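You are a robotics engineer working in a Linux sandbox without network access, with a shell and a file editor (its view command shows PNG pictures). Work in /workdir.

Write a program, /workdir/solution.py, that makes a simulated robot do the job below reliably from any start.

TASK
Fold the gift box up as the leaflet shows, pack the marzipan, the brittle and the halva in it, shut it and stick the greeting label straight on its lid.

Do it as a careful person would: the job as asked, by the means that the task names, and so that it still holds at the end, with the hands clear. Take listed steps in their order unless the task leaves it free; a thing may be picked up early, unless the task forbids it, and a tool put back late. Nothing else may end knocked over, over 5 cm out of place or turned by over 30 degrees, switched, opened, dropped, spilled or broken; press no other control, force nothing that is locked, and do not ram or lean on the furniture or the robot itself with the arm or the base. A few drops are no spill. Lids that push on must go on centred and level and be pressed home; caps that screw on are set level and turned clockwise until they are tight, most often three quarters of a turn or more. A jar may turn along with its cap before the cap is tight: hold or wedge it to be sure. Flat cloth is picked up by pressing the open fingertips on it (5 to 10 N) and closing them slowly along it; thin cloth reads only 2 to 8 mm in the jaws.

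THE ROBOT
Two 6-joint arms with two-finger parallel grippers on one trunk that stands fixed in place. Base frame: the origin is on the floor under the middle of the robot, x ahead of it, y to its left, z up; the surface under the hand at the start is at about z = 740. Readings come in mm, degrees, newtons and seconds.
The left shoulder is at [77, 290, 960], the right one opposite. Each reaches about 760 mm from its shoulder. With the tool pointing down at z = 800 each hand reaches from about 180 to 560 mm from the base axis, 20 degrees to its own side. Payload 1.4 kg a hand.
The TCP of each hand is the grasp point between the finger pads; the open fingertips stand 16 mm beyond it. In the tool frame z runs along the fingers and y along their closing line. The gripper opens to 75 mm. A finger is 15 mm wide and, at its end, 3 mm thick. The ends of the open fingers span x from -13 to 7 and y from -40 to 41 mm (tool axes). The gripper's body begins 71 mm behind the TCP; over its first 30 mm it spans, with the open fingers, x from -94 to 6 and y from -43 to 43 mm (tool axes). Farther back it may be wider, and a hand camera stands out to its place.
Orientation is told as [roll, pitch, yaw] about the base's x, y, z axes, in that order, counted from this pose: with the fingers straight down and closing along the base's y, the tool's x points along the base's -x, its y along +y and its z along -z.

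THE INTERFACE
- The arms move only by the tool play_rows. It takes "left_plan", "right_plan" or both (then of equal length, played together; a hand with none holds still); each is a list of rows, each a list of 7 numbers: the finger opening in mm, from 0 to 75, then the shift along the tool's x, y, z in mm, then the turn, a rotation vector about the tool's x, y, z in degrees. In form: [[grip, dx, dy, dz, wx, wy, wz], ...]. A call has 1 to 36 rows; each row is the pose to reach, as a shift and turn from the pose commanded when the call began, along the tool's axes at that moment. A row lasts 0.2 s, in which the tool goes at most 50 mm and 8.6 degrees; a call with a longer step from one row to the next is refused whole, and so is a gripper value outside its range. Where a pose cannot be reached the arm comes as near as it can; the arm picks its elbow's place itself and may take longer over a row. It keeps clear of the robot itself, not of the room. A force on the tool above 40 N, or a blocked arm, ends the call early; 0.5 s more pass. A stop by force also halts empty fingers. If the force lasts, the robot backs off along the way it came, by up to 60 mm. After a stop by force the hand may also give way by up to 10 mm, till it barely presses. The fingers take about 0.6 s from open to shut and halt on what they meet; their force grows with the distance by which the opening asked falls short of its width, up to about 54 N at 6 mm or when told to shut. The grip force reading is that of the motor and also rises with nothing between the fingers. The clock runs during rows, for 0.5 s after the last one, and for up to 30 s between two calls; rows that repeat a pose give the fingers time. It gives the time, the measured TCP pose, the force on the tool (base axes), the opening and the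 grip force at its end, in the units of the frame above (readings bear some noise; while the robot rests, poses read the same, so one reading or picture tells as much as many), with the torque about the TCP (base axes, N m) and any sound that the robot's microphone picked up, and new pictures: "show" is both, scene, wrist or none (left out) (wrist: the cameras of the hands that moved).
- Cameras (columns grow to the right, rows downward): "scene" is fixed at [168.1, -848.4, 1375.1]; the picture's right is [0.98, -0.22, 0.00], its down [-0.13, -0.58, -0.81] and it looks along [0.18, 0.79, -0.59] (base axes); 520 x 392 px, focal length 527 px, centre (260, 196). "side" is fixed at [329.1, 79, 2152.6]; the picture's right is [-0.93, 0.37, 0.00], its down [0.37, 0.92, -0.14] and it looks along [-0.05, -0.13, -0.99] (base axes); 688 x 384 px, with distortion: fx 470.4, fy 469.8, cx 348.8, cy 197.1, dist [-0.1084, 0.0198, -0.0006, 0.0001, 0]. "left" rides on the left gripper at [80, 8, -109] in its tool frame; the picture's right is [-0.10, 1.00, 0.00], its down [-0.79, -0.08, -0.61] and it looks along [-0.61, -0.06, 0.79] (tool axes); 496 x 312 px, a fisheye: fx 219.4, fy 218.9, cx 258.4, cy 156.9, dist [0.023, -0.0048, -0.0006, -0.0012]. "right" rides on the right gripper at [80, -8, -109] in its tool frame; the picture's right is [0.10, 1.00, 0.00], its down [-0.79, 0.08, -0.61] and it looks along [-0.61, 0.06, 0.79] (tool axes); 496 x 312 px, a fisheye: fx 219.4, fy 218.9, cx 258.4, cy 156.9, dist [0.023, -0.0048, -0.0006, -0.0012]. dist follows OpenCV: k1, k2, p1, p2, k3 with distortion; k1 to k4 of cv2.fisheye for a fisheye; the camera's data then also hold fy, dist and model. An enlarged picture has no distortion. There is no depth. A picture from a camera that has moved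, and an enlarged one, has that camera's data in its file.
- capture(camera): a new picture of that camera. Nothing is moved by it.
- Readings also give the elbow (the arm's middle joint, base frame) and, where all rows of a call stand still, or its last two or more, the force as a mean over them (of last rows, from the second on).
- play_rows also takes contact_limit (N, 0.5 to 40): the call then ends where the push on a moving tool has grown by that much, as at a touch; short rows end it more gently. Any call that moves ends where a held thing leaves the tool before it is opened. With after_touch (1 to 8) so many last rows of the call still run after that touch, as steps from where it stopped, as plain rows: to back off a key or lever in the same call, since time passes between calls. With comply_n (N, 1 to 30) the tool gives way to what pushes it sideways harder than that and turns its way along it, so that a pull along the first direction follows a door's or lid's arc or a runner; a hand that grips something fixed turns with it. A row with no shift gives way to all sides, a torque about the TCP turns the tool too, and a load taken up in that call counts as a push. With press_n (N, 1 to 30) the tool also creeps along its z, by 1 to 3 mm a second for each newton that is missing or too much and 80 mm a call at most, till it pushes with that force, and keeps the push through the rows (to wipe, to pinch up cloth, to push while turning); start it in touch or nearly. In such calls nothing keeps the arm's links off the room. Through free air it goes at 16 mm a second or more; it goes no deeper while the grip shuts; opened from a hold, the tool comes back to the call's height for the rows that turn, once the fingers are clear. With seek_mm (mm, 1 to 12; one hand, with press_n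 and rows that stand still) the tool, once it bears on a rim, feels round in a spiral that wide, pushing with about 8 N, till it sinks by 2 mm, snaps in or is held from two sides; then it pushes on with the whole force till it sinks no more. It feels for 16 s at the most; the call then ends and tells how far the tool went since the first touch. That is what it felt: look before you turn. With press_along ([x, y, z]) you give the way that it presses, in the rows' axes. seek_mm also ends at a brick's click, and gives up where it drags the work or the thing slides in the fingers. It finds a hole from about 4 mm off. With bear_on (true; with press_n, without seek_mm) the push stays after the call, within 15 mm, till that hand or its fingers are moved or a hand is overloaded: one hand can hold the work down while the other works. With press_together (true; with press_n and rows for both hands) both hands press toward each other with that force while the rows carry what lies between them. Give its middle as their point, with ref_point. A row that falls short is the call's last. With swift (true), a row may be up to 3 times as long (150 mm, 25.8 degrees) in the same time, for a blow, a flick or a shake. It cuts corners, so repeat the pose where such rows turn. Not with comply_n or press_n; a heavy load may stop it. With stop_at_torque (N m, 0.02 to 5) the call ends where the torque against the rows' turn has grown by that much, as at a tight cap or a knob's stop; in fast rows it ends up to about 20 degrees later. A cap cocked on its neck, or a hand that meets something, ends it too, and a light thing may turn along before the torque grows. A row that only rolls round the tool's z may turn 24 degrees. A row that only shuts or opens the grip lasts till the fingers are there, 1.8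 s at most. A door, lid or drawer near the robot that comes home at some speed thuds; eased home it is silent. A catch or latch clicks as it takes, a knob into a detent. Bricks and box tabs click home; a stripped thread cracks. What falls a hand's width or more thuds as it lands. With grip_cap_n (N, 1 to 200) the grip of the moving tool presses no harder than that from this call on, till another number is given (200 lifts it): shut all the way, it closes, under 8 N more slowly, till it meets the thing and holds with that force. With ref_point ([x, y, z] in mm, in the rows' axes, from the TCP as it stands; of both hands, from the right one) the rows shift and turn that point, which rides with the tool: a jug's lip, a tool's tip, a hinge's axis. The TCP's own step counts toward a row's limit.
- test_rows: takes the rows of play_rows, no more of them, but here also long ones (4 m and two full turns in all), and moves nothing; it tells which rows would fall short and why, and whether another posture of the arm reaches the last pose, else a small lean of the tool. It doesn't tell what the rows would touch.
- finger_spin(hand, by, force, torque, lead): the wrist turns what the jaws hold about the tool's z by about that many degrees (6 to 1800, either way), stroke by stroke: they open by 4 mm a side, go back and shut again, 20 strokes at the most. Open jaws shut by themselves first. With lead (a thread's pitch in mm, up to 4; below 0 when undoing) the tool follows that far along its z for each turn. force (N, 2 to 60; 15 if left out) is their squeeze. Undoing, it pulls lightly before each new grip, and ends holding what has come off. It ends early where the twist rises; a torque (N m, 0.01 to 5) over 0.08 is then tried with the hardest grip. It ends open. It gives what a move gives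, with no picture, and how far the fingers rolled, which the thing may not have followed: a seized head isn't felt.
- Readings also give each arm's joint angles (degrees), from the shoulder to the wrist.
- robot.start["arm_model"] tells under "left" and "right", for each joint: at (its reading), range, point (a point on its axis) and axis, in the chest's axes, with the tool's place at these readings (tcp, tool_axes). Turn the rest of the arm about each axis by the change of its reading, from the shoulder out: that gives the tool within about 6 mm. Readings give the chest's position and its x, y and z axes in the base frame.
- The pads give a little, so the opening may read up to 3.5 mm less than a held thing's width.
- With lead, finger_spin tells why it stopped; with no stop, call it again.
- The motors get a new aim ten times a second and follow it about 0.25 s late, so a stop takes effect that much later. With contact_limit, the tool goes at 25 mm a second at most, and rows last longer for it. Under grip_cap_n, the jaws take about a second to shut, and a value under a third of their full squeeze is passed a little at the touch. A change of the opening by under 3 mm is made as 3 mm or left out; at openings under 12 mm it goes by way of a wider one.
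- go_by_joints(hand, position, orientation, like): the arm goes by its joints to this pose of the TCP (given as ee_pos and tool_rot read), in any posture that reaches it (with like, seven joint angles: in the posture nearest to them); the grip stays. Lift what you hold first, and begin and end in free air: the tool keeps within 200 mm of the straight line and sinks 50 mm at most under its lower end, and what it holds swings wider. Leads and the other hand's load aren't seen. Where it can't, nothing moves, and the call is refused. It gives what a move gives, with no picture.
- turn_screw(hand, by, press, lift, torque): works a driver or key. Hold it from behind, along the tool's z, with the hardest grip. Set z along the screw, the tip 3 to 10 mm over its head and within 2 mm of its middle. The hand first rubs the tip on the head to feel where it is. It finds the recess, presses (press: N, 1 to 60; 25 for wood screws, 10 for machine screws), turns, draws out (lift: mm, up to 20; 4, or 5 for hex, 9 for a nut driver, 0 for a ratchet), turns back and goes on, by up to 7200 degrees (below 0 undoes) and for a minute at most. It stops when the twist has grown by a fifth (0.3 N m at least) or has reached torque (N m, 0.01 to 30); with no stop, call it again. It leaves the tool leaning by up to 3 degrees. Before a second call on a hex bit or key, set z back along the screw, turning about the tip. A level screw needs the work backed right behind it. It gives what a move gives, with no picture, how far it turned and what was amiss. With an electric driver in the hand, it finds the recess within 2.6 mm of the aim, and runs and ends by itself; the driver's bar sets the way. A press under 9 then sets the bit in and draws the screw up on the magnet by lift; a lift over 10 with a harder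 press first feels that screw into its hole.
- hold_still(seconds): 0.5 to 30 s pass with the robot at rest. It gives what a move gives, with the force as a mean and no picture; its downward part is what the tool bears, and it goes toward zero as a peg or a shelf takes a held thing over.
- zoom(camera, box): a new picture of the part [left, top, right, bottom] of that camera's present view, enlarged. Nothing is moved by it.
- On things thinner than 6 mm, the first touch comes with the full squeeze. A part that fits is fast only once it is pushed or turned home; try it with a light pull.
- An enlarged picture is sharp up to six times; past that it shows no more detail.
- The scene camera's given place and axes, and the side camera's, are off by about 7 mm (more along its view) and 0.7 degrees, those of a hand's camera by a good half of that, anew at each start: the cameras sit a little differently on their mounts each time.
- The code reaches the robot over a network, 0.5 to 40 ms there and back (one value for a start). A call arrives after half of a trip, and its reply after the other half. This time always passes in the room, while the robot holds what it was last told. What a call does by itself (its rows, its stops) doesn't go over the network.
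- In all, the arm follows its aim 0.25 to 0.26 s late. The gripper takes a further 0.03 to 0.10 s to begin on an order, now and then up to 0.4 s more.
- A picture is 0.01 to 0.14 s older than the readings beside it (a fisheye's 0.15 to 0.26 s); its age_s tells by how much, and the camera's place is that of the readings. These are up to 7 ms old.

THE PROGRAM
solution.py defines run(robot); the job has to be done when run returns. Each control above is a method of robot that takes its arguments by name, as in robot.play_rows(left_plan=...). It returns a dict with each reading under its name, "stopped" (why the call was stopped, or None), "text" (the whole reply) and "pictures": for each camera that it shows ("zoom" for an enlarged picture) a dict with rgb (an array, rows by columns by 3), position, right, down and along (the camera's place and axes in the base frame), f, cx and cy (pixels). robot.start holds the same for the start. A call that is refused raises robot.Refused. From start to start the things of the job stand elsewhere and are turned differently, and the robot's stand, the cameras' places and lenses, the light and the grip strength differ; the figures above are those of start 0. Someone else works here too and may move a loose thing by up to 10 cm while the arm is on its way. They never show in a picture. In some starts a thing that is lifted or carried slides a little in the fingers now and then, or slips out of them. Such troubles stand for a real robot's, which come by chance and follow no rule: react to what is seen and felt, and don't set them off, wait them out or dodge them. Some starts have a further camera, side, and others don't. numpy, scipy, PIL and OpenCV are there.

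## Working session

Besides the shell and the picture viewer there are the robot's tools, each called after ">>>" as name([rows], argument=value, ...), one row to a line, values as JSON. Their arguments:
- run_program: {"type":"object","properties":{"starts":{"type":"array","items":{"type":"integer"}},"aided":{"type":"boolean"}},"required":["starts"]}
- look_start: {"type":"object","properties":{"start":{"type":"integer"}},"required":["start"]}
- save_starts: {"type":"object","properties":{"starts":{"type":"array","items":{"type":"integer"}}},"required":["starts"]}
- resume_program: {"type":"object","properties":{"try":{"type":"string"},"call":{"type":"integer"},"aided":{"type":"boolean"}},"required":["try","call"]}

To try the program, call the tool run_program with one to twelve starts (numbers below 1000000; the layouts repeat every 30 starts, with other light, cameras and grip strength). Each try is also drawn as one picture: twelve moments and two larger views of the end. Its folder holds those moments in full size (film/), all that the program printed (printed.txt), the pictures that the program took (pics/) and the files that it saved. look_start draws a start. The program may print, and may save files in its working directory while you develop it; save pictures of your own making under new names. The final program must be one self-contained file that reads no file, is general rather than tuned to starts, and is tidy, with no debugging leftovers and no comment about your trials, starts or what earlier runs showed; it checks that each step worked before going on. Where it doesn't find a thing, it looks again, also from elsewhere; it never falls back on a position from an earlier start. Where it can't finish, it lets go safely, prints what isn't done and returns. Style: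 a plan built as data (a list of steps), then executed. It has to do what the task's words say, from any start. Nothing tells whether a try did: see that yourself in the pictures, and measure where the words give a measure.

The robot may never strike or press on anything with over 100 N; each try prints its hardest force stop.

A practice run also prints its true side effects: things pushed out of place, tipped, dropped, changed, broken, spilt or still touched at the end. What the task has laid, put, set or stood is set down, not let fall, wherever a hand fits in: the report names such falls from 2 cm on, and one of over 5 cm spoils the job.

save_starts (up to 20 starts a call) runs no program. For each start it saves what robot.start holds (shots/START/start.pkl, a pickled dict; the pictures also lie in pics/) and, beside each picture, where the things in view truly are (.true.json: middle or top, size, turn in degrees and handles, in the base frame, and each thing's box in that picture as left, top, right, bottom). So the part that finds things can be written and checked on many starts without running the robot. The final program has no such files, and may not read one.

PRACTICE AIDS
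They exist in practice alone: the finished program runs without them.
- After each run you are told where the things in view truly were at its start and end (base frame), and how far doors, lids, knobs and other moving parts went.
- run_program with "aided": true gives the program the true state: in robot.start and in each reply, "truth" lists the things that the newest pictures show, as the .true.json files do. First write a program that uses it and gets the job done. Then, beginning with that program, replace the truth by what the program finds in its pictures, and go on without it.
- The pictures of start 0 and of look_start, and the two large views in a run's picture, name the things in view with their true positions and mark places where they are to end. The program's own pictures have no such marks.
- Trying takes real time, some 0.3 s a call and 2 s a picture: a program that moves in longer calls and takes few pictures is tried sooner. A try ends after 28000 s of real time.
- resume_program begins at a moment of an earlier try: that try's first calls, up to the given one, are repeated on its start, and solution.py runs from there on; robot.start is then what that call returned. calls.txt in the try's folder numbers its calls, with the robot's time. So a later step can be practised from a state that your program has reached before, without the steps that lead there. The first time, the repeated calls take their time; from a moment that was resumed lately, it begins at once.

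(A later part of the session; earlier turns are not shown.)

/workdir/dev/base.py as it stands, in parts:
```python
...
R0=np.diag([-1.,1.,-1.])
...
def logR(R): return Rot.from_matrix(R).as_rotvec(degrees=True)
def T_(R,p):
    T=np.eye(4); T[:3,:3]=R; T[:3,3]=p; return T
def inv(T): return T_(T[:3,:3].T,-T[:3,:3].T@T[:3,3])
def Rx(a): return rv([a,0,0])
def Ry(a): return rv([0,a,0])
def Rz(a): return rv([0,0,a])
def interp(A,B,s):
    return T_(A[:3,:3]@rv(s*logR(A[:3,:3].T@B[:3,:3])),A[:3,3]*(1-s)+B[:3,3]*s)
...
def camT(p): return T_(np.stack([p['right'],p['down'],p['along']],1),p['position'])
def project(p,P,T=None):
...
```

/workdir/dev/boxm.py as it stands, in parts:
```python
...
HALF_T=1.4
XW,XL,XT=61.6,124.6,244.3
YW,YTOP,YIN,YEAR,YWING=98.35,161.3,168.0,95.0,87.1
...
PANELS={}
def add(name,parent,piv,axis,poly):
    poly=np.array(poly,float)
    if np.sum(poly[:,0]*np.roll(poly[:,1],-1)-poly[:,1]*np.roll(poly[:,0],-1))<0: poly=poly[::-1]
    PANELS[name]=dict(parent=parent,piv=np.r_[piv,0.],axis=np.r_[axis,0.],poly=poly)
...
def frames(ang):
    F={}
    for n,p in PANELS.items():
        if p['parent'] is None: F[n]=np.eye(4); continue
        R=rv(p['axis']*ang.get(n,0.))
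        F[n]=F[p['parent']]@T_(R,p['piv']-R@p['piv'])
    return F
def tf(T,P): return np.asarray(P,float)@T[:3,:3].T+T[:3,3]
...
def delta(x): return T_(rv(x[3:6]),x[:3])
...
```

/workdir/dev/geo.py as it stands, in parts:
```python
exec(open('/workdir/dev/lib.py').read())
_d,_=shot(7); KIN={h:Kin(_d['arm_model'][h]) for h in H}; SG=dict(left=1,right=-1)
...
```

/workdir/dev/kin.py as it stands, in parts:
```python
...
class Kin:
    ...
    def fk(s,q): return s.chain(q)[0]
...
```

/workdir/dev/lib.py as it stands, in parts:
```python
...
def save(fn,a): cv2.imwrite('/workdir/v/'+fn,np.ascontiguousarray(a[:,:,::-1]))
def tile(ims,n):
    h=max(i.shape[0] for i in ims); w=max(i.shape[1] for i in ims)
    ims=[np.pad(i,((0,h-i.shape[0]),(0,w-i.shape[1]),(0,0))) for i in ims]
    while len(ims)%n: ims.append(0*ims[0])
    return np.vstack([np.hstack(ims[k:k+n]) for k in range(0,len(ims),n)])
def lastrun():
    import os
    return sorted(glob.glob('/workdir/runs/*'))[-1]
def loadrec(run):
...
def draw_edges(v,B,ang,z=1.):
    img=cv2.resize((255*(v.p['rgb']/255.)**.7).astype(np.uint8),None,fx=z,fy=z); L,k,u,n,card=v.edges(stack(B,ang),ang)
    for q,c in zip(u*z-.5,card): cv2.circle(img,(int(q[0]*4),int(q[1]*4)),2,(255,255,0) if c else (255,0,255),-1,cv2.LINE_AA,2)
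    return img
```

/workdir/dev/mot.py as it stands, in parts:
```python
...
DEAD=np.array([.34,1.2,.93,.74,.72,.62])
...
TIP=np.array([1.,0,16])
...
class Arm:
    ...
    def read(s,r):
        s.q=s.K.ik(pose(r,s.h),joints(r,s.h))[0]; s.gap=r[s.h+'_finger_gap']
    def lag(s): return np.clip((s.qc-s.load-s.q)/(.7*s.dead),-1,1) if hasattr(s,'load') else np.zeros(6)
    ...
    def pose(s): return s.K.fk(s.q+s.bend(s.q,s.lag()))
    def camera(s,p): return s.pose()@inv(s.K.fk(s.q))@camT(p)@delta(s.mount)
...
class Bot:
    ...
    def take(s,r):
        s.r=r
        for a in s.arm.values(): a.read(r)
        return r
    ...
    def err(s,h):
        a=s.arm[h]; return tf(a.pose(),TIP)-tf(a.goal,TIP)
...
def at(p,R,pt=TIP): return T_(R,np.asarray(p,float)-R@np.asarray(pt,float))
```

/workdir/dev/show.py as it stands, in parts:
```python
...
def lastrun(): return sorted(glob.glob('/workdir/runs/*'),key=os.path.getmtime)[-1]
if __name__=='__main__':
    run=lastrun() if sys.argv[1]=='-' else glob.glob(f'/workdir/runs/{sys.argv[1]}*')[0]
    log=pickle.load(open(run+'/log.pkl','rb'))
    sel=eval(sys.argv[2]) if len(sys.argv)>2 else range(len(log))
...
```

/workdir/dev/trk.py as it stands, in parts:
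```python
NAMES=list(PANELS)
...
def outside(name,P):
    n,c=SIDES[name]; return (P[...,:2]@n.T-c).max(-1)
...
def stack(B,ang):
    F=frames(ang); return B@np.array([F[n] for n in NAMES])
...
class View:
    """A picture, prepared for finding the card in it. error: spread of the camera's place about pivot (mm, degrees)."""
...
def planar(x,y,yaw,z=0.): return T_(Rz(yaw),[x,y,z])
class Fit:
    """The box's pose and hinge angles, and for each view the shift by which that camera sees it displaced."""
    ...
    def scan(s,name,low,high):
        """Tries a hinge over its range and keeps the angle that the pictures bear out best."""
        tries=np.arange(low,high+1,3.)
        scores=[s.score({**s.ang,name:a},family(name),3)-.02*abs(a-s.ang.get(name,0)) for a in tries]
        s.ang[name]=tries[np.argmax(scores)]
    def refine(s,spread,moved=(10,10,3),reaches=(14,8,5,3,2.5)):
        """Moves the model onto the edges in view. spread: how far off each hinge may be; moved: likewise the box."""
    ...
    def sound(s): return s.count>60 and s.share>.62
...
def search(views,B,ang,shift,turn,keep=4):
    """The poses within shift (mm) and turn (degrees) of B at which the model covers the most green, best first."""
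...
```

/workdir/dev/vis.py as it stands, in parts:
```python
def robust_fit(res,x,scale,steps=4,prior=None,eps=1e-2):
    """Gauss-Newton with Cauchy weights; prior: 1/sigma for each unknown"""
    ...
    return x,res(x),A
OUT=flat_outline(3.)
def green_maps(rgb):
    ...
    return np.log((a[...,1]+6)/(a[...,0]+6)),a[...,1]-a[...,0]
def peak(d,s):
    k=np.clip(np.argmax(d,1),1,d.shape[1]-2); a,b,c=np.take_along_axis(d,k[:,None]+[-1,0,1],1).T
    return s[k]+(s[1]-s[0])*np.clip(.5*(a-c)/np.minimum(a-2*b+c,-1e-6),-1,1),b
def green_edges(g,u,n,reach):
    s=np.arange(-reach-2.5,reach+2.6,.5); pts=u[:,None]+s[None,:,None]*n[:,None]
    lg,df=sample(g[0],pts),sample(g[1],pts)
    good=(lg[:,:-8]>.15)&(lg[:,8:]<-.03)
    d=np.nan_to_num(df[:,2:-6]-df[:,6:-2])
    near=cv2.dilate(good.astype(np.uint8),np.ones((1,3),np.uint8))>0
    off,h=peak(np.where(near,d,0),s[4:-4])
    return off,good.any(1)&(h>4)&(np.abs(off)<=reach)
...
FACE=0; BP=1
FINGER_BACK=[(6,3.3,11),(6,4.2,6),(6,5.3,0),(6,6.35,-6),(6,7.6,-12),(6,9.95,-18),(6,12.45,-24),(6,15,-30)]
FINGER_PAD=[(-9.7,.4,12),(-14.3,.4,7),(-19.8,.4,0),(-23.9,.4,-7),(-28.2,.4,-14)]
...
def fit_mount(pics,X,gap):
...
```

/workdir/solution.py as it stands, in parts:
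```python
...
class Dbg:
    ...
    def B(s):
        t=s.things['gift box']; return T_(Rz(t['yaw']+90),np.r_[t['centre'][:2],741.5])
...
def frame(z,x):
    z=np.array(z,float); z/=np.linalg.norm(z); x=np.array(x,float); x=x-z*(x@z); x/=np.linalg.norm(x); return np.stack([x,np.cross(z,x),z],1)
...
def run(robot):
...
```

```bash
cd /workdir; cat > dev/core.py <<'E'
S=dict(left=1,right=-1); LR=dict(left='L',right='R'); OTHER=dict(left='right',right='left')
OPEN=75; TABLE=740.; CARD_Z=741.5
CREASE=.0138
class Trouble(Exception):
    """A step did not go as planned."""
def sincos(a): return np.sin(np.radians(a)),np.cos(np.radians(a))
def axes(z,x):
    z=np.array(z,float)/np.linalg.norm(z); x=np.array(x,float); x=x-z*(x@z); x/=np.linalg.norm(x)
    return np.stack([x,np.cross(z,x),z],1)
def hand(h,lean,pitch=0,yaw=0):
    """Tool axes: leaning outward, pitched (below 0 the fingers point ahead), and turned so that the camera goes outward."""
    return Rx(-S[h]*lean)@Ry(pitch)@Rz(-S[h]*yaw)@R0
def up(T,z): return planar(0,0,0,z)@T
def back_off(T,d): return T@planar(0,0,0,-d)
def yaw_of(T): return np.degrees(np.arctan2(T[1,0],T[0,0]))
def finger_points(gap):
    z=np.linspace(15,-50,27); edge=np.interp(-z,[-15,-6,15,30,40,43],[-4,-14,-35,-55,-75,-94]); thick=np.interp(-z,[-15,0,12,30,50],[3,5.3,7.6,15,24])
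    P=np.vstack([np.c_[edge,0*z+3,z],np.c_[0*z+6,thick,z]])+[0,gap/2,0]
    return np.vstack([P,P*[1,-1,1]])
def touch(F,panel,R,spot,side=-1,gap=0):
    """The tool's pose with its tip at a spot of a panel and the fingers just touching the outer (-1) or inner (1) face."""
    T=at([*spot,0],F[:3,:3].T@R); P=tf(T,finger_points(gap))
    T[2,3]+=side*(HALF_T-(P[outside(panel,P)<.5,2]*side).min())
    return F@T
class Core:
    def __init__(s,robot):
        s.robot=robot; s.bot=Bot(robot); s.arm=s.bot.arm; s.B=planar(350,-30,0,CARD_Z); s.ang={n:0. for n in NAMES}
        s.frame={}; s.holding=set(); s.error=(8,3.5)
    def move(s,**k): return s.bot.move(**k)
    def view(s,camera):
        p=s.robot.capture(camera=camera)['pictures'][camera]; hands=[(a.pose(),a.gap,h==camera) for h,a in s.arm.items()]
        if camera not in H: return View(p,camT(p),hands,None,(8,.8))
        a=s.arm[camera]; return View(p,a.camera(p),hands,tf(a.pose(),TIP),s.error)
    def look(s,*hs,scan={},moved=None,must=True):
        """Finds the box afresh with these hands' cameras; scan: hinges that have been worked, with the range they may be in."""
        views=[s.view(h) for h in hs]; moved=moved or ((3,3,1) if s.holding else (10,10,3))
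        spread={n:2. for n in NAMES if s.ang[n]>5}; spread.update({n:12. for n in scan})
        def fit(B,reaches):
            f=Fit(views,B,s.ang).refine(spread,moved,reaches)
            for n,(low,high) in scan.items(): f.scan(n,low,high)
            return f.refine({**spread,**{n:5. for n in scan}},(3,3,1),(6,4,2.5)) if scan else f
        f=fit(s.B,(14,8,5,3,2.5))
        if f.share<.8 and must:
            f=max([f]+[fit(B,(20,12,8,5,3,2.5)) for B in search(views,s.B,24 if s.holding else 120,10 if s.holding else 35,3)],key=Fit.score)
        s.seen(hs,f)
        if not f.sound():
            if must: raise Trouble('the box is not to be made out')
            return f
        s.B,s.ang=f.B,f.ang; s.frame.update({h:f.B for h in H if h not in s.holding}); s.frame.update({h:E@f.B for h,E in zip(hs,f.shifts)})
        return f
    def seen(s,hs,f): pass
    def home_pose(s,h): return s.B@at([-25,S[h]*160,185],hand(h,15,0,75))
    def home(s,*hs,grip=OPEN): s.move(mm=35,deg=7,hold=2,**{h:(s.home_pose(h),grip) for h in hs})
    def survey(s,**scan):
        free=[h for h in H if h not in s.holding]; s.home(*free)
        return s.look(*free,scan=scan)
    def aim(s,grip=0,**poses):
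        """Goes to these poses (box frame, the last near the work) and measures there how the box lies for each hand."""
        s.move(mm=35,deg=7,hold=2,**{h:[(s.frame[h]@T,grip) for T in Ts] for h,Ts in poses.items()})
        s.look(*poses,must=False)
    def hold(s,h,spot,R,force=11):
        """Pins the card to the table with the shut fingertips."""
        T=at([*spot,HALF_T],R); s.aim(**{h:[back_off(up(T,20),90),up(T,25)]}); T=s.frame[h]@T
        s.move(mm=8,hold=1,**{h:[(up(T,10),0),(T,0),(T,0,[0,0,-force])]}); s.holding.add(h)
    def let_go(s,h):
        if h in s.holding:
            T=s.arm[h].goal; s.holding.remove(h)
            s.move(mm=25,**{h:[(T,0),(up(T,15),0),(back_off(up(T,20),90),0)]})
    def stroke(s,h,panel,keys,spot,side=-1,push=1.,gap=0):
        """Waypoints (box frame) that swing a panel through keys of (angle, lean, pitch, yaw), with the force its crease takes."""
        keys=np.array(keys,float); p=PANELS[panel]; way=[]
        radius=np.linalg.norm(np.cross(np.r_[spot,0]-p['piv'],p['axis'])); width=np.ptp(p['poly']@p['axis'][:2])
        for t in np.linspace(0,len(keys)-1,int(np.abs(np.diff(keys[:,0])).sum()/9)+2):
            a,*turn=[np.interp(t,range(len(keys)),k) for k in keys.T]; F=frames({**s.ang,panel:a})[panel]
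            bend=max(0,min(a-s.ang[panel],max(.45*a,15))) if side<0 else -15
            way.append((touch(F,panel,hand(h,*turn),spot,side,gap),gap,F[:3,2]*push*CREASE*width*bend/radius))
        return way
    def follow(s,ways,**k):
        return s.move(**{'mm':10,**k},**{h:[(s.frame[h]@w[0],w[1],s.frame[h][:3,:3]@(w[2] if len(w)>2 else np.zeros(3))) for w in way] for h,way in ways.items()})
    def wait(s,seconds): s.bot.take(s.robot.hold_still(seconds=seconds))
    # ---- finding the blank and calibrating the arms on it
    def find_blank(s):
        views=[s.view(c) for c in s.robot.start['pictures']]
        fits=[Fit(views,B,s.ang).refine({},(15,15,5),(24,16,10,6,4,2.5)) for B in search(views,planar(350,-30,0,CARD_Z),s.ang,220,45,2)]
        f=max(fits,key=Fit.score)
        if not f.sound(): raise Trouble('the blank is not to be made out')
        s.B=f.B; s.frame={h:s.B for h in H}
    def calibrate(s):
        """Looks at the flat blank from several postures and fits each arm's joint offsets and camera mount."""
        x,y=np.clip(s.B[0,3]+50,340,420),s.B[1,3]*.7; shots={h:[] for h in H}
        s.move(mm=35,deg=7,**{h:T_(a.pose()[:3,:3],np.r_[a.pose()[:2,3],max(a.pose()[2,3],950)]) for h,a in s.arm.items()})
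        for dx,dy,z,*turn in ((-20,150,930,10,0,0),(20,120,870,0,-25,-20),(-30,170,860,48,5,0),(30,180,875,30,-25,25),(-40,150,885,20,-5,85),(10,165,845,20,0,10)):
            s.move(mm=35,deg=7,hold=3,**{h:(T_(hand(h,*turn),[x+dx,y+S[h]*dy,z]),OPEN) for h in H})
            for h,a in s.arm.items():
                v=s.view(h); f=Fit([v],s.B,s.ang).refine({},(.01,.01,.01),(26,18,12,8,5,3,2.5))
                if f.sound(): shots[h].append((a.q.copy(),a.bend(a.q,a.lag())-a.off,inv(a.K.fk(a.q))@camT(v.p),inv(f.shifts[0]@s.B)@v.C,np.abs(a.qc-a.q),v.p))
        if min(map(len,shots.values()))<4: raise Trouble('too few views of the blank')
        mounts={h:fit_mount([t[5] for t in shots[h]],shots[h][0][2],OPEN) for h in H}
        def misses(x):
            out=[]
            for h,own in zip(H,x[3:].reshape(2,12)):
                out.append(np.linalg.cholesky(mounts[h][1]).T@(own[6:]-mounts[h][0]))
                for q,bend,X,C,_,_ in shots[h]:
                    model=s.arm[h].K.fk(q+bend+own[:6]); true=s.B@planar(*x[:3])@C@inv(X@delta(own[6:]))
                    out.append(np.r_[tf(true,TIP)-tf(model,TIP),logR(true[:3,:3]@model[:3,:3].T)*4])
            return np.ravel(out)*2
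        own=np.r_[1/np.array([1,1.2,1.2,2,1.5,2]),np.zeros(6)]
        x,r,_=robust_fit(misses,np.r_[np.zeros(9),mounts['left'][0],np.zeros(6),mounts['right'][0]],2,3,np.r_[1/6,1/6,1,own,own])
        if np.percentile(np.abs(r),90)>14: raise Trouble('the views of the blank disagree')
        for h,own in zip(H,x[3:].reshape(2,12)):
            a=s.arm[h]; a.off,a.mount=own[:6],own[6:]; a.goal=a.pose(); a.dead=(DEAD+np.median([t[4] for t in shots[h]],0))/2
        s.B=s.B@planar(*x[:3]); s.frame={h:s.B for h in H}; s.error=(4,1.2); s.cal=(x,np.percentile(np.abs(r),90)/2)
E
cat > dev/fold.py <<'E'
class Fold(Core):
    def pads(s,x,way,lean=14,**k):
        """Moves both outer finger pads alike; way: (y, z, squeeze, press). Returns where the pads are in the box frame."""
        pad={h:[1,S[h]*OPEN/2,15] for h in H}
        s.follow({h:[(at([x,S[h]*y,z+s.floor[h]],hand(h,lean),pad[h]),OPEN,[0,-S[h]*f,-fz]) for y,z,f,fz in way] for h in H},**k)
        return {h:tf(inv(s.frame[h])@s.arm[h].pose(),pad[h]) for h in H}
    def prise(s,x,root,length,top=40):
        """Lifts two opposite flaps off the table by squeezing their edges between the hands' pads."""
        edge=root+length; s.floor={h:0 for h in H}
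        s.aim(OPEN,**{h:[at([x,S[h]*(edge+12),z],hand(h,14),[1,S[h]*OPEN/2,15]) for z in (90,28)] for h in H})
        p=s.pads(x,[(edge+12,12,0,0),(edge+12,-1.5,0,0),(edge+12,-1.5,0,4)],hold=1); s.floor={h:p[h][2]+1.5 for h in H}
        s.pads(x,[(edge-2,-1.5,0,4),(edge-2,-1.5,9,4)],mm=5,hold=1)
        arc=[(root+length*sincos(a)[1]-2,length*sincos(a)[0]-3,9*(1-a/70),0) for a in (6,12,20,30,top)]
        s.pads(x,[(edge-2,-1.5,9,0)]+arc,mm=5,hold=10)
        s.pads(x,[(arc[-1][0]+4,arc[-1][1]-6,0,0),(edge+12,20,0,0)],mm=12,hold=2)
    def ear_grip(s,h,wall,slant,out=32,along=28):
        u,w=np.array([0,S[h],0.]),np.array([1,0,0.]); si,co=sincos(slant); ear='earB'+LR[h]
        return frames({'back':wall,ear:80})[ear]@at([XW+along,S[h]*(YEAR+out),0],axes(-(co*u+si*w),si*u-co*w),[1,0,15])
    def prise_back_ears(s):
        s.survey(); s.prise(88,YEAR,56.8); s.ang.update(earBL=16,earBR=16); s.look(*H,scan=dict(earBL=(0,40),earBR=(0,40)))
    def raise_back(s):
        """Takes the back wall by both ears, stands it up and carries the blank to the working place by it."""
        arc=[(YEAR+56.8*sincos(a)[1],56.8*sincos(a)[0]-15,0,0) for a in (22,30,40,50,60,70,78)]
        s.pads(88,[(YEAR+63,4,0,0)]+arc,mm=8,hold=2)
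        s.follow({h:[(s.ear_grip(h,0,0,40),14),(s.ear_grip(h,0,0),14),(s.ear_grip(h,0,0),0)] for h in H},hold=2)
        if min(a.gap for a in s.arm.values())<1: raise Trouble('an ear is not in the jaws')
        start={h:up(s.frame[h],-2) for h in H}; way=inv(s.B)@s.place
        def carried(h,t): return start[h]@interp(np.eye(4),way,t)
        s.move(mm=10,hold=2,**{h:[(carried(h,.4*(a/48)**2)@s.ear_grip(h,a,0),0) for a in (8,16,24,32,40,48)] for h in H})
        for h in H:
            a,b=(carried(h,.4)@s.ear_grip(h,48,*g) for g in ((0,32,28),(45,32,38)))
            s.move(mm=10,hold=2,**{h:[(a,16),(b,16),(b,16),(b,0)]})
        s.move(mm=10,hold=12,**{h:[(carried(h,.4+.6*t)@s.ear_grip(h,48+42*t,45,32,38),0) for t in (.2,.4,.6,.8,1)] for h in H})
        s.B=s.place; s.frame={h:carried(h,1) for h in H}; s.ang.update(back=88,earBL=48,earBR=80)
        s.release_ear('left'); s.look('left',scan=dict(back=(75,95),earBL=(20,70)),moved=(8,8,3),must=False)
        s.holding.add('right'); s.hold_flap('left'); s.holding.remove('right')
        s.release_ear('right'); s.ang.update(back=52,earBR=48); s.survey(back=(35,70),earBR=(20,70))
    def release_ear(s,h):
        T=s.arm[h].goal; s.move(mm=20,hold=2,**{h:[(T,OPEN),(T,OPEN),(T,OPEN),(up(back_off(T,70),40),OPEN)]})
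    def hold_flap(s,h):
        s.hold(h,(-35,S[h]*150),hand(h,35)); s.let_go(OTHER[h]) if s.arm[OTHER[h]].goal[2,3]<TABLE+25 else None
    def hold_base(s,h,x,y=65):
        s.hold(h,(x,S[h]*y),hand(h,30,-6,90)); s.let_go(OTHER[h])
    def flatten_ear(s,h):
        """Presses a back ear flat again, so that it clears the side flap while the wall is creased."""
        ear='earB'+LR[h]
        if OTHER[h] not in s.holding: s.hold_flap(OTHER[h])
        way=s.stroke(h,ear,[(s.ang[ear]+25,5,-25,0),(-22,5,-25,0)],(XW+28,S[h]*(YEAR+40)),1)
        s.aim(**{h:[back_off(way[0][0],90),back_off(way[0][0],45)]}); s.follow({h:[way[0][:2]]+way},hold=12)
        s.follow({h:[(back_off(way[-1][0],80),0)]},mm=25); s.ang[ear]=3; s.survey(**{ear:(-12,50),'back':(30,70)})
    def crease_back(s):
        if 'right' not in s.holding: s.hold_flap('right')
        way=s.stroke('left','back',[(72,58,5,0),(90,54,0,0),(146,50,0,0)],(XW+45,78)); R=hand('left',60,5)
        behind=[at(p,R) for p in ((0,230,130),(135,200,70),(135,165,42))]
        s.aim(left=behind); s.follow({'left':[(at((135,78,36),R),0),(at((110,78,38),R),0)]+way+[(*way[-1][:2],way[-1][2]*1.6)]})
        s.wait(7)
        s.follow({'left':[w[:2] for w in way[::-2][:-1]]+[(at((95,78,42),R),0),(at((100,190,60),R),0),(behind[0],0)]},mm=18)
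        s.ang.update(back=84); s.survey(back=(45,95),earBL=(-12,40),earBR=(-12,40),lid=(-12,30))
    def crease_front(s):
        h='right'
        if 'left' not in s.holding: s.hold_base('left',15,70)
        def pad(x,z,f=0,fz=0): return at([x,-55,z],hand(h,0,-14,90),[1,OPEN/2,15]),OPEN,[f,0,-fz]
        s.aim(OPEN,right=[pad(-136,100)[0],pad(-136,28)[0]])
        s.follow({h:[pad(-136,12),pad(-136,-1.5),pad(-136,-1.5,0,4)]},hold=1); z=tf(inv(s.frame[h])@s.arm[h].pose(),[1,OPEN/2,15])[2]
        s.follow({h:[pad(-122,z,0,4),pad(-122,z,6,4)]},mm=5,hold=1)
        arc=[pad(-XW-62.4*sincos(a)[1]+2,z+62.4*sincos(a)[0]-1.5,6*(1-a/90)) for a in (6,12,20,30,40,48)]
        s.follow({h:[pad(-122,z,6)]+arc},mm=5,hold=12)
        s.follow({h:[pad(-110,38),pad(-140,25)]},hold=2); s.ang['front']=24; s.look(h,scan=dict(front=(0,45)))
        if s.ang['front']<12: raise Trouble('the front wall did not lift')
        way=s.stroke(h,'front',[(45,12,-25,90),(90,28,-12,90),(115,30,-5,90),(146,30,3,90)],(-XW-48,-62))
        s.follow({h:[(at((-140,-58,8),hand(h,0,-22,90)),0),(at((-118,-58,5),hand(h,0,-25,90)),0)]+way+[(*way[-1][:2],way[-1][2]*1.6)]})
        s.wait(7)
        s.follow({h:[w[:2] for w in way[::-2][:4]]+[(at((-95,-62,50),hand(h,20,-12,90)),0),(at((-95,-90,120),hand(h,20,-5,90)),0)]},mm=18)
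        s.ang.update(front=84); s.survey(front=(45,95),earFR=(-12,40))
    def crease_ear(s,h,wall):
        ear='ear'+wall+LR[h]
        if OTHER[h] not in s.holding or s.arm[OTHER[h]].goal[2,3]>1e4: s.hold_base(OTHER[h],0,55)
        if wall=='F': keys=[(s.ang[ear]-18,15,0,90),(45,20,0,90),(90,33,0,90),(148,35,3,90)]
        else: keys=[(s.ang[ear]-18,50,0,0),(45,50,-10,0),(90,45,-35,0),(148,42,-42,0)]
        way=s.stroke(h,ear,keys,((XW+27)*(1 if wall=='B' else -1),S[h]*(YEAR+42))); first=way[0][0]
        s.aim(**{h:([at((0,S[h]*230,130),first[:3,:3])] if wall=='B' else [])+[back_off(first,90),back_off(first,45)]})
        s.follow({h:way+[(*way[-1][:2],way[-1][2]*2)]}); s.wait(6)
        leave=s.stroke(h,ear,[(140,*keys[-1][1:]),(85,*keys[2][1:]),(62,*keys[2][1:])],((XW+27)*(1 if wall=='B' else -1),S[h]*(YEAR+42)))
        s.follow({h:[w[:2] for w in leave]+[(back_off(leave[-1][0],80),0)]},mm=18)
        s.ang[ear]=84; s.survey(**{ear:(30,100),dict(F='front',B='back')[wall]:(60,95)})
E
cat > dev/drv.py <<'E'
def ints(v): return ','.join(f'{x:.0f}' for x in v)
SHORT={'front wall':'front','back wall':'back','lid':'lid','tuck flap':'tuck'}
for s_,n_ in (('left','L'),('right','R')):
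    SHORT.update({s_+' outer wall':'outer'+n_,s_+' wall top':'top'+n_,s_+' inner wall':'inner'+n_,s_+' front ear':'earF'+n_,s_+' back ear':'earB'+n_,s_+' lid wing':'wing'+n_})
class Rec:
    def __init__(s,robot,n):
        s._r=robot; s.start=robot.start; s.Refused=robot.Refused; s.n=n; s.things={}; s.fresh={}; s.eat(robot.start)
    def eat(s,r):
        for t in r.get('truth',[]):
            s.things[t['name']]=t
            if 'now' in t and t['name'][9:] in SHORT: s.fresh[SHORT[t['name'][9:]]]=t['now']
    def __getattr__(s,n):
        def f(**k):
            if n=='play_rows': s.fresh={}
            r=getattr(s._r,n)(**k); s.n+=1; s.eat(r); return r
        return f
class Dev(Job):
    def true_B(s):
        t=s.robot.things['gift box']; return planar(*t['centre'][:2],t['yaw']+90,CARD_Z)
    def seen(s,hs,f):
        r=s.robot; D=inv(s.true_B())@f.B if r.things else np.eye(4); bad=[f'{n}={f.ang[n]:.0f}({a:.0f})' for n,a in r.fresh.items() if abs(a-f.ang[n])>5]
        if bad or not f.sound() or f.share<.75 or np.linalg.norm(D[:2,3])>9 or VERBOSE:
            print(f'  look#{len(s.log)}',''.join(h[0] for h in hs),f.count,f'{f.share:.2f} d{ints([*D[:2,3],yaw_of(D)])}',*bad,*[ints(e[:3]) for e in f.errors if VERBOSE])
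        s.log.append(dict(step=s.step,views=[(v.p,v.C,v.pivot,v.error) for v in f.views],hs=hs,hands={h:(a.pose(),a.gap) for h,a in s.arm.items()},B0=s.B,ang0=dict(s.ang),B=f.B,ang=f.ang,shifts=f.shifts,true=dict(r.fresh),trueB=s.true_B() if r.things else None))
    def peek(s,name='',cam='scene',size=210,at=(10,0,60)):
        p=s.cams.get(cam) or s.robot.capture(camera=cam)['pictures'][cam]; s.cams[cam]=p
        m=tf(s.B,at); u=project(p,m); w=size*p['f']/np.linalg.norm(m-p['position']); hh,ww=p['rgb'].shape[:2]
        r=s.robot.zoom(camera=cam,box=[int(v) for v in (max(0,u[0]-w),max(0,u[1]-w*.7),min(ww,u[0]+w),min(hh,u[1]+w*.7))])
        s.peeks.append((f'{s.step} {name}',r['pictures']['zoom']['rgb']))
    def state(s,names=None): return ' '.join(f'{n}={a:.0f}' for n,a in sorted(s.robot.fresh.items()) if (abs(a)>4 if names is None else n in names))
    def wait(s,seconds):
        super().wait(seconds)
        if PEEK: s.peek('wait'); print('   held',s.state(),*[f'e{ints(s.bot.err(h))}' for h in H])
def drive(robot,steps,resume=None):
    """steps: names of Dev methods with arguments; resume: (run, index of the last step done)"""
    if resume:
        d=pickle.load(open(f'/workdir/runs/{resume[0]}/state{resume[1]}.pkl','rb')); s=Dev.__new__(Dev); s.robot=Rec(robot,d.pop('n')); s.robot.things=d.pop('things')
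        s.bot=Bot.__new__(Bot); s.bot.robot=s.robot; s.bot.r=robot.start; s.arm=s.bot.arm={}
        for h,v in d.pop('arm').items():
            a=s.arm[h]=Arm.__new__(Arm); a.__dict__.update(v); a.K=Kin.__new__(Kin); a.K.__dict__.update(v['K'])
        s.__dict__.update(d)
    else: s=Dev(Rec(robot,0)); s.cams={c:p for c,p in robot.start['pictures'].items() if c not in H}
    s.log=[]; s.peeks=[]
    try:
        for i,(name,*args) in enumerate(steps):
            if resume and i<=resume[1]: continue
            s.step=f'{i}{name}'; getattr(s,name)(*args); t=s.robot.things.get('gift box')
            print(i,name,*args,'@',s.robot.n,ints([*t['centre'][:2],t['yaw']+90,t['tilt']]) if t else '',s.state())
            d={k:v for k,v in s.__dict__.items() if k not in ('robot','bot','arm','log','peeks')}
            pickle.dump({**d,'n':s.robot.n,'things':s.robot.things,'arm':{h:a.__dict__|{'K':a.K.__dict__} for h,a in s.arm.items()}},open(f'state{i}.pkl','wb'))
    except Trouble as e: print('TROUBLE',s.step,e); s.peek('trouble')
    finally: pickle.dump((s.log,s.peeks),open('log.pkl','wb'))
VERBOSE=0; PEEK=1
E
cat > dev/steps.py <<'E'
class Job(Fold):
    def choose_place(s):
        T=s.robot.things; left=min(T[n]['centre'][1] for n in ('marzipan','brittle','halva'))-70; right=T['greeting label']['centre'][1]+70
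        s.place=planar(385,np.clip((left+right)/2+10,-90,60),0,CARD_Z)
STEPS=[('find_blank',),('calibrate',),('choose_place',),('prise_back_ears',),('raise_back',),('flatten_ear','right'),('flatten_ear','left'),('crease_back',),('crease_front',),
 ('crease_ear','right','F'),('crease_ear','right','B'),('crease_ear','left','F'),('crease_ear','left','B')]
E
cat > dev/b.sh <<'E'
#!/bin/sh
# b.sh LAST [RUN STEP] [extra python]
cd /workdir/dev; cat base.py boxm.py vis.py kin.py mot.py trk.py core.py fold.py $(ls side.py pack.py lid.py label.py 2>/dev/null) steps.py drv.py > ../solution.py
R=None; [ -n "$2" ] && [ "$2" != - ] && R="('$(basename $(ls -d /workdir/runs/$2*|head -1))',$3)"
printf '%s\n' "$4" "def run(robot): drive(robot,STEPS[:$1+1],$R)" >> ../solution.py; python3 -m py_compile ../solution.py
E
chmod +x dev/b.sh
python3 - <<'E'
s=open('/workdir/dev/vis.py').read()
a=s.index("OUT=flat_outline"); b=s.index("def peak"); c=s.index("def green_edges"); d=s.index("FINGER_BACK=")
open('/workdir/dev/old_vis.py','w').write(s)
open('/workdir/dev/vis.py','w').write(s[:a]+s[b:c]+s[d:])
E
cat > dev/sh2.py <<'E'
exec(open('/workdir/dev/lib.py').read())
import os
def getrun(a): return sorted(glob.glob('/workdir/runs/*'),key=os.path.getmtime)[-1] if a=='-' else glob.glob(f'/workdir/runs/{a}*')[0]
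def views_of(e): return [View(p,C,[(*e['hands'][h],h==c) for h in H],pv[:3,3],er[[0,3]]) for c,(p,C,pv,er) in zip(e['hs'],e['views'])]
if __name__=='__main__':
    log,peeks=pickle.load(open(getrun(sys.argv[1])+'/log.pkl','rb')); ims=[]; W=int(os.environ.get('W',400))
    for a in sys.argv[2:]:
        if a[0]=='p':
            for i in (eval(f'[{a[1:]}]') if a[1:] else range(len(peeks))): ims.append((f'p{i} {peeks[i][0]}',(255*(peeks[i][1]/255.)**.7).astype(np.uint8)))
        else:
            for i in eval(f'[{a}]'):
                e=log[i]
                for v,E in zip(views_of(e),e['shifts']): ims.append((f"{i} {e['step']}",draw_edges(v,E@e['B'],e['ang'],max(1,W/496))))
    out=[]
    for n,a in ims:
        a=cv2.resize(a,(W,int(a.shape[0]*W/a.shape[1])),interpolation=cv2.INTER_AREA); cv2.putText(a,n,(3,14),0,.5,(255,255,0),1,cv2.LINE_AA); out.append(a)
    save('a.png',tile(out,min(len(out),int(os.environ.get('N',4)))))
E
dev/b.sh 8 - - VERBOSE=1
```

```text
(no output)
```

>>> run_program(starts=[7], aided=true)

```text
start 7: the program crashed; ended at 177 s after 84 calls; force stops 0; side effects: eid box is still touched; picture: runs/036_start7/film.png
truly, at the start (base frame, mm): gift box middle [317.0, -31.0, 741.0], turned -97.0 degrees; marzipan middle [570.0, 432.0, 757.0], turned 165.0 degrees; gift box inside top [321.0, -31.0, 743.0], turned -97.0 degrees; brittle middle [555.0, 351.0, 756.0], turned 169.0 degrees; halva middle [539.0, 271.0, 757.0], turned 173.0 degrees; greeting label middle [469.0, -362.0, 815.0], turned -106.0 degrees; gift box front wall middle [225.0, -19.0, 741.0], turned to 0.0 degrees (shut 90.0, open 0.0); gift box right front ear middle [211.0, -140.0, 741.0], turned to -0.0 degrees (shut 90.0, open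 0.0); gift box right outer wall middle [301.0, -160.0, 741.0], turned to 0.0 degrees (shut 90.0, open 0.0); gift box right wall top middle [296.0, -194.0, 741.0], turned to 0.0 degrees (shut 90.0, open 0.0); gift box back wall middle [410.0, -43.0, 741.0], turned to -0.0 degrees (shut 90.0, open 0.0); gift box right back ear middle [393.0, -164.0, 741.0], turned to 0.0 degrees (shut 90.0, open 0.0); gift box left front ear middle [242.0, 102.0, 741.0], turned to -0.0 degrees (shut 90.0, open 0.0); gift box right inner wall middle [292.0, -228.0, 741.0], turned to 0.0 degrees (shut 90.0, open 0.0); gift box left outer wall middle [334.0, 98.0, 741.0], turned to 0.0 degrees (shut 90.0, open 0.0); gift box left wall top middle [339.0, 133.0, 741.0], turned to 0.0 degrees (shut 90.0, open 0.0)
truly, at the end (base frame, mm): gift box middle [378.0, -35.0, 741.0], turned -86.0 degrees; marzipan middle [570.0, 432.0, 757.0], turned 165.0 degrees; gift box inside top [382.0, -35.0, 743.0], turned -86.0 degrees; brittle middle [555.0, 351.0, 756.0], turned 169.0 degrees; halva middle [539.0, 271.0, 757.0], turned 173.0 degrees; greeting label middle [469.0, -362.0, 815.0], turned -106.0 degrees; gift box left outer wall middle [369.0, 95.0, 741.0], turned to 0.0 degrees (shut 90.0, open 0.0); gift box front wall middle [286.0, -41.0, 742.0], turned to 0.3 degrees (shut 90.0, open 0.0); gift box left wall top middle [366.0, 130.0, 742.0], turned to 0.8 degrees (shut 90.0, open 0.0); gift box left back ear middle [456.0, 93.0, 759.0], turned to 13.2 degrees (shut 90.0, open 0.0); gift box right front ear middle [295.0, -163.0, 742.0], turned to 0.2 degrees (shut 90.0, open 0.0); gift box left front ear middle [278.0, 81.0, 742.0], turned to 0.1 degrees (shut 90.0, open 0.0);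 gift box back wall middle [469.0, -28.0, 754.0], turned to 22.7 degrees (shut 90.0, open 0.0); gift box left inner wall middle [364.0, 164.0, 742.0], turned to -0.0 degrees (shut 90.0, open 0.0); gift box right outer wall middle [387.0, -165.0, 742.0], turned to 0.0 degrees (shut 90.0, open 0.0); gift box right wall top middle [390.0, -199.0, 742.0], turned to 0.8 degrees (shut 90.0, open 0.0)
truly, parts that move: gift box front wall turns from 90 (shut) to 0 (open) degrees: 0 at the start, 0 to 1 on the way, 0.3 at the end; gift box right front ear turns from 90 (shut) to 0 (open) degrees: -0 at the start, -0 to 0.3 on the way, 0.2 at the end; gift box right outer wall turns from 90 (shut) to 0 (open) degrees: 0 at the start, -0.1 to 0.3 on the way, 0 at the end; gift box right wall top turns from 90 (shut) to 0 (open) degrees: 0 at the start, 0 to 0.8 on the way, 0.8 at the end; gift box back wall turns from 90 (shut) to 0 (open) degrees: -0 at the start, -0 to 89.2 on the way, 22.7 at the end; gift box right back ear turns from 90 (shut) to 0 (open) degrees: 0 at the start, -1.9 to 80.5 on the way, 11.5 at the end; gift box left front ear turns from 90 (shut) to 0 (open) degrees: -0 at the start, -0 to 0.1 on the way, 0.1 at the end; gift box right inner wall turns from 90 (shut) to 0 (open) degrees: 0 at the start, 0 to 0 on the way, -0 at the end

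1 calibrate @ 23 317,-31,-7,0 
2 choose_place @ 23 317,-31,-7,0 
  look#0 lr 761 0.98 d7,-1,-1 0,1,3 -0,-1,4
  look#1 lr 500 0.94 d10,-2,-1 1,-2,1 -0,2,-1
  look#2 lr 546 0.97 d9,-3,-1 0,-1,-0 -0,1,-1
3 prise_back_ears @ 35 319,-30,-7,0 earBL=18 earBR=16
  look#3 l 327 0.92 d8,-3,-1 -1,-0,2
  look#4 l 397 0.94 d8,-4,-1 1,-1,-0
  look#5 r 483 0.97 d7,-4,-1 -1,-0,2
4 raise_back @ 49 371,-33,2,0 earBL=42 earBR=45
  look#6 r 356 1.00 d7,-4,-1 0,-0,0
  look#7 r 468 0.99 d6,-5,-0 0,-1,2
5 flatten_ear right @ 55 372,-33,2,0 back=32 earBL=42
  look#8 r 455 0.95 d7,-5,-0 1,1,-1
  look#9 l 382 0.98 d8,-5,-1 1,-1,3
  look#10 l 325 0.96 d7,-4,-1 1,1,3
6 flatten_ear left @ 65 373,-33,2,0 back=22 earBR=11
  look#11 l 214 0.95 d8,-4,-1 2,0,-2
   held earBL=13 earBR=12 e-32,8,-25 e-2,-1,-0
  look#12 l 268 0.86 d8,-4,-1 earBR=39(12) back=97(21) -1,-0,1
7 crease_back @ 73 373,-33,2,0 back=21 earBR=12
  look#13 l 230 0.78 d7,-5,-1 earBL=21(13) back=97(21) -0,-1,3
  look#14 r 194 0.71 d7,-4,-1 earBL=21(13) back=97(21) -1,2,2
Traceback (most recent call last):
  File "solution.py", line 682, in run
    def run(robot): drive(robot,STEPS[:8+1],None)
                    ~~~~~^^^^^^^^^^^^^^^^^^^^^^^^
  File "solution.py", line 674, in drive
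    s.step=f'{i}{name}'; getattr(s,name)(*args); t=s.robot.things.get('gift box')
                         ~~~~~~~~~~~~~~~^^^^^^^
  File "solution.py", line 604, in crease_front
    s.follow({h:[pad(-110,38),pad(-140,25)]},hold=2); s.ang['front']=24; s.look(h,scan=dict(front=(0,45)))
                                                                         ~~~~~~^^^^^^^^^^^^^^^^^^^^^^^^^^^
  File "solution.py", line 468, in look
    f=max([f]+[fit(B,(20,12,8,5,3,2.5)) for B in search(views,s.B,24 if s.holding else 120,10 if s.holding else 35,3)],key=Fit.score)
                                                 ~~~~~~^^^^^^^^^^^^^^^^^^^^^^^^^^^^^^^^^^^^^^^^^^^^^^^^^^^^^^^^^^^^^^
  File "solution.py", line 410, in search
    F=stack(np.eye(4),ang); cut=np.flatnonzero(RIM_HINGE<0)[::5]
  File "solution.py", line 289, in stack
    F=frames(ang); return B@np.array([F[n] for n in NAMES])
  File "solution.py", line 69, in frames
    R=rv(p['axis']*ang.get(n,0.))
                   ^^^^^^^
AttributeError: 'int' object has no attribute 'get'
```

```bash
cd /workdir; sed -i 's/search(views,s.B,24 if/search(views,s.B,s.ang,24 if/' dev/core.py
sed -i "s/(-22,5,-25,0)\]/(-3,5,-25,0)]/; s/s.ang\[ear\]=3; s.survey(\*\*{ear:(-12,50),'back':(30,70)})/s.ang[ear]=12; s.survey(**{'back':(0,80),ear:(0,60)})/; s/back=(45,95),earBL=(-12,40),earBR=(-12,40),lid=(-12,30)/back=(0,100),earBL=(0,60),earBR=(0,60),lid=(0,40)/; s/front=(45,95),earFR=(-12,40)/front=(0,100),earFR=(0,40)/" dev/fold.py
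dev/b.sh 8 036 4
```

```text
(no output)
```

>>> resume_program(try="036_start7", call=49, aided=true)

```text
start 7: the program ran to its end; ended at 179 s after 36 calls; force stops 0; side effects: eid box is still touched; picture: runs/037_start7/film.png
truly, at the start (base frame, mm): gift box middle [317.0, -31.0, 741.0], turned -97.0 degrees; marzipan middle [570.0, 432.0, 757.0], turned 165.0 degrees; gift box inside top [321.0, -31.0, 743.0], turned -97.0 degrees; brittle middle [555.0, 351.0, 756.0], turned 169.0 degrees; halva middle [539.0, 271.0, 757.0], turned 173.0 degrees; greeting label middle [469.0, -362.0, 815.0], turned -106.0 degrees; gift box front wall middle [225.0, -19.0, 741.0], turned to 0.0 degrees (shut 90.0, open 0.0); gift box right front ear middle [211.0, -140.0, 741.0], turned to -0.0 degrees (shut 90.0, open 0.0); gift box right outer wall middle [301.0, -160.0, 741.0], turned to 0.0 degrees (shut 90.0, open 0.0); gift box right wall top middle [296.0, -194.0, 741.0], turned to 0.0 degrees (shut 90.0, open 0.0); gift box back wall middle [410.0, -43.0, 741.0], turned to -0.0 degrees (shut 90.0, open 0.0); gift box right back ear middle [393.0, -164.0, 741.0], turned to 0.0 degrees (shut 90.0, open 0.0); gift box left front ear middle [242.0, 102.0, 741.0], turned to -0.0 degrees (shut 90.0, open 0.0); gift box right inner wall middle [292.0, -228.0, 741.0], turned to 0.0 degrees (shut 90.0, open 0.0); gift box left outer wall middle [334.0, 98.0, 741.0], turned to 0.0 degrees (shut 90.0, open 0.0); gift box left wall top middle [339.0, 133.0, 741.0], turned to 0.0 degrees (shut 90.0, open 0.0)
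truly, at the end (base frame, mm): gift box middle [404.0, -44.0, 741.0], turned -97.0 degrees; marzipan middle [570.0, 432.0, 757.0], turned 165.0 degrees; gift box inside top [408.0, -44.0, 743.0], turned -97.0 degrees; brittle middle [555.0, 351.0, 756.0], turned 169.0 degrees; halva middle [539.0, 271.0, 757.0], turned 173.0 degrees; greeting label middle [469.0, -362.0, 815.0], turned -106.0 degrees; gift box left outer wall middle [419.0, 85.0, 742.0], turned to 0.5 degrees (shut 90.0, open 0.0); gift box front wall middle [312.0, -33.0, 742.0], turned to 0.4 degrees (shut 90.0, open 0.0); gift box left back ear middle [501.0, 63.0, 767.0], turned to 36.2 degrees (shut 90.0, open 0.0); gift box left wall top middle [423.0, 120.0, 742.0], turned to 0.6 degrees (shut 90.0, open 0.0); gift box right front ear middle [298.0, -154.0, 742.0], turned to 0.9 degrees (shut 90.0, open 0.0); gift box left front ear middle [327.0, 89.0, 742.0], turned to 0.0 degrees (shut 90.0, open 0.0); gift box back wall middle [494.0, -54.0, 752.0], turned to 20.0 degrees (shut 90.0, open 0.0); gift box left inner wall middle [427.0, 154.0, 743.0], turned to 0.1 degrees (shut 90.0, open 0.0); gift box right outer wall middle [388.0, -173.0, 742.0], turned to 0.0 degrees (shut 90.0, open 0.0); gift box right wall top middle [384.0, -207.0, 742.0], turned to 0.9 degrees (shut 90.0, open 0.0)
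truly, parts that move: gift box front wall turns from 90 (shut) to 0 (open) degrees: 0 at the start, 0 to 1 on the way, 0.4 at the end; gift box right front ear turns from 90 (shut) to 0 (open) degrees: -0 at the start, -0 to 1.3 on the way, 0.9 at the end; gift box right outer wall turns from 90 (shut) to 0 (open) degrees: 0 at the start, -0.1 to 1 on the way, 0 at the end; gift box right wall top turns from 90 (shut) to 0 (open) degrees: 0 at the start, 0 to 1 on the way, 0.9 at the end; gift box back wall turns from 90 (shut) to 0 (open) degrees: -0 at the start, -0 to 89.2 on the way, 20 at the end; gift box right back ear turns from 90 (shut) to 0 (open) degrees: 0 at the start, -0.9 to 80.5 on the way, 14.1 at the end; gift box left front ear turns from 90 (shut) to 0 (open) degrees: -0 at the start, -0 to 0.1 on the way, 0 at the end; gift box right inner wall turns from 90 (shut) to 0 (open) degrees: 0 at the start, 0 to 0 on the way, -0 at the end
5 flatten_ear right @ 55 371,-33,2,0 back=39 earBL=42
  look#3 l 364 1.00 d8,-5,-1
6 flatten_ear left @ 65 371,-33,2,0 back=39 earBR=14
   held earBL=78 earBR=14 wingL=8 e-22,7,-17 e-5,-2,0
7 crease_back @ 73 399,-41,-9,0 back=19 earBR=14
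TROUBLE 8crease_front the front wall did not lift
```

```bash
cd /workdir; python3 - <<'E'
import pickle
for r in ('036','037'):
    log,_=pickle.load(open(f'/workdir/runs/{r}_start7/log.pkl','rb'))
    for i,e in enumerate(log[:8]): print(r,i,e['step'],e['hs'],{n:(round(e['ang'][n]),e['true'].get(n)) for n in ('back','earBL','earBR')})
E
W=480 N=3 python3 dev/sh2.py - 0,4,5 p0
```

```text
036 0 3prise_back_ears ('left', 'right') {'back': (0, None), 'earBL': (0, 0.0), 'earBR': (0, 0.0)}
036 1 3prise_back_ears ('left', 'right') {'back': (0, None), 'earBL': (16, 0.0), 'earBR': (16, 0.0)}
036 2 3prise_back_ears ('left', 'right') {'back': (88, None), 'earBL': (48, 17.5), 'earBR': (80, 15.7)}
036 3 4raise_back ('left',) {'back': (89, 89.1), 'earBL': (43, 42.3), 'earBR': (79, 80.4)}
036 4 4raise_back ('left',) {'back': (52, 89.1), 'earBL': (43, 42.3), 'earBR': (48, 80.4)}
036 5 4raise_back ('right',) {'back': (45, None), 'earBL': (43, 42.0), 'earBR': (46, 45.4)}
036 6 5flatten_ear ('right',) {'back': (44, None), 'earBL': (44, 42.0), 'earBR': (3, 45.4)}
036 7 5flatten_ear ('right',) {'back': (32, 32.0), 'earBL': (46, 41.9), 'earBR': (11, None)}
037 0 5flatten_ear ('right',) {'back': (44, None), 'earBL': (44, 42.0), 'earBR': (12, 45.4)}
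037 1 5flatten_ear ('right',) {'back': (40, 39.4), 'earBL': (43, 42.0), 'earBR': (14, None)}
037 2 6flatten_ear ('right',) {'back': (40, None), 'earBL': (44, 42.0), 'earBR': (14, 13.6)}
037 3 6flatten_ear ('left',) {'back': (39, None), 'earBL': (12, 42.0), 'earBR': (14, 13.6)}
037 4 6flatten_ear ('left',) {'back': (39, 39.0), 'earBL': (15, None), 'earBR': (14, 13.6)}
037 5 7crease_back ('left',) {'back': (84, None), 'earBL': (15, 14.0), 'earBR': (13, 13.6)}
037 6 7crease_back ('left',) {'back': (18, 19.0), 'earBL': (36, None), 'earBR': (16, 14.1)}
037 7 8crease_front ('left',) {'back': (18, 19.0), 'earBL': (36, 36.2), 'earBR': (16, None)}
```

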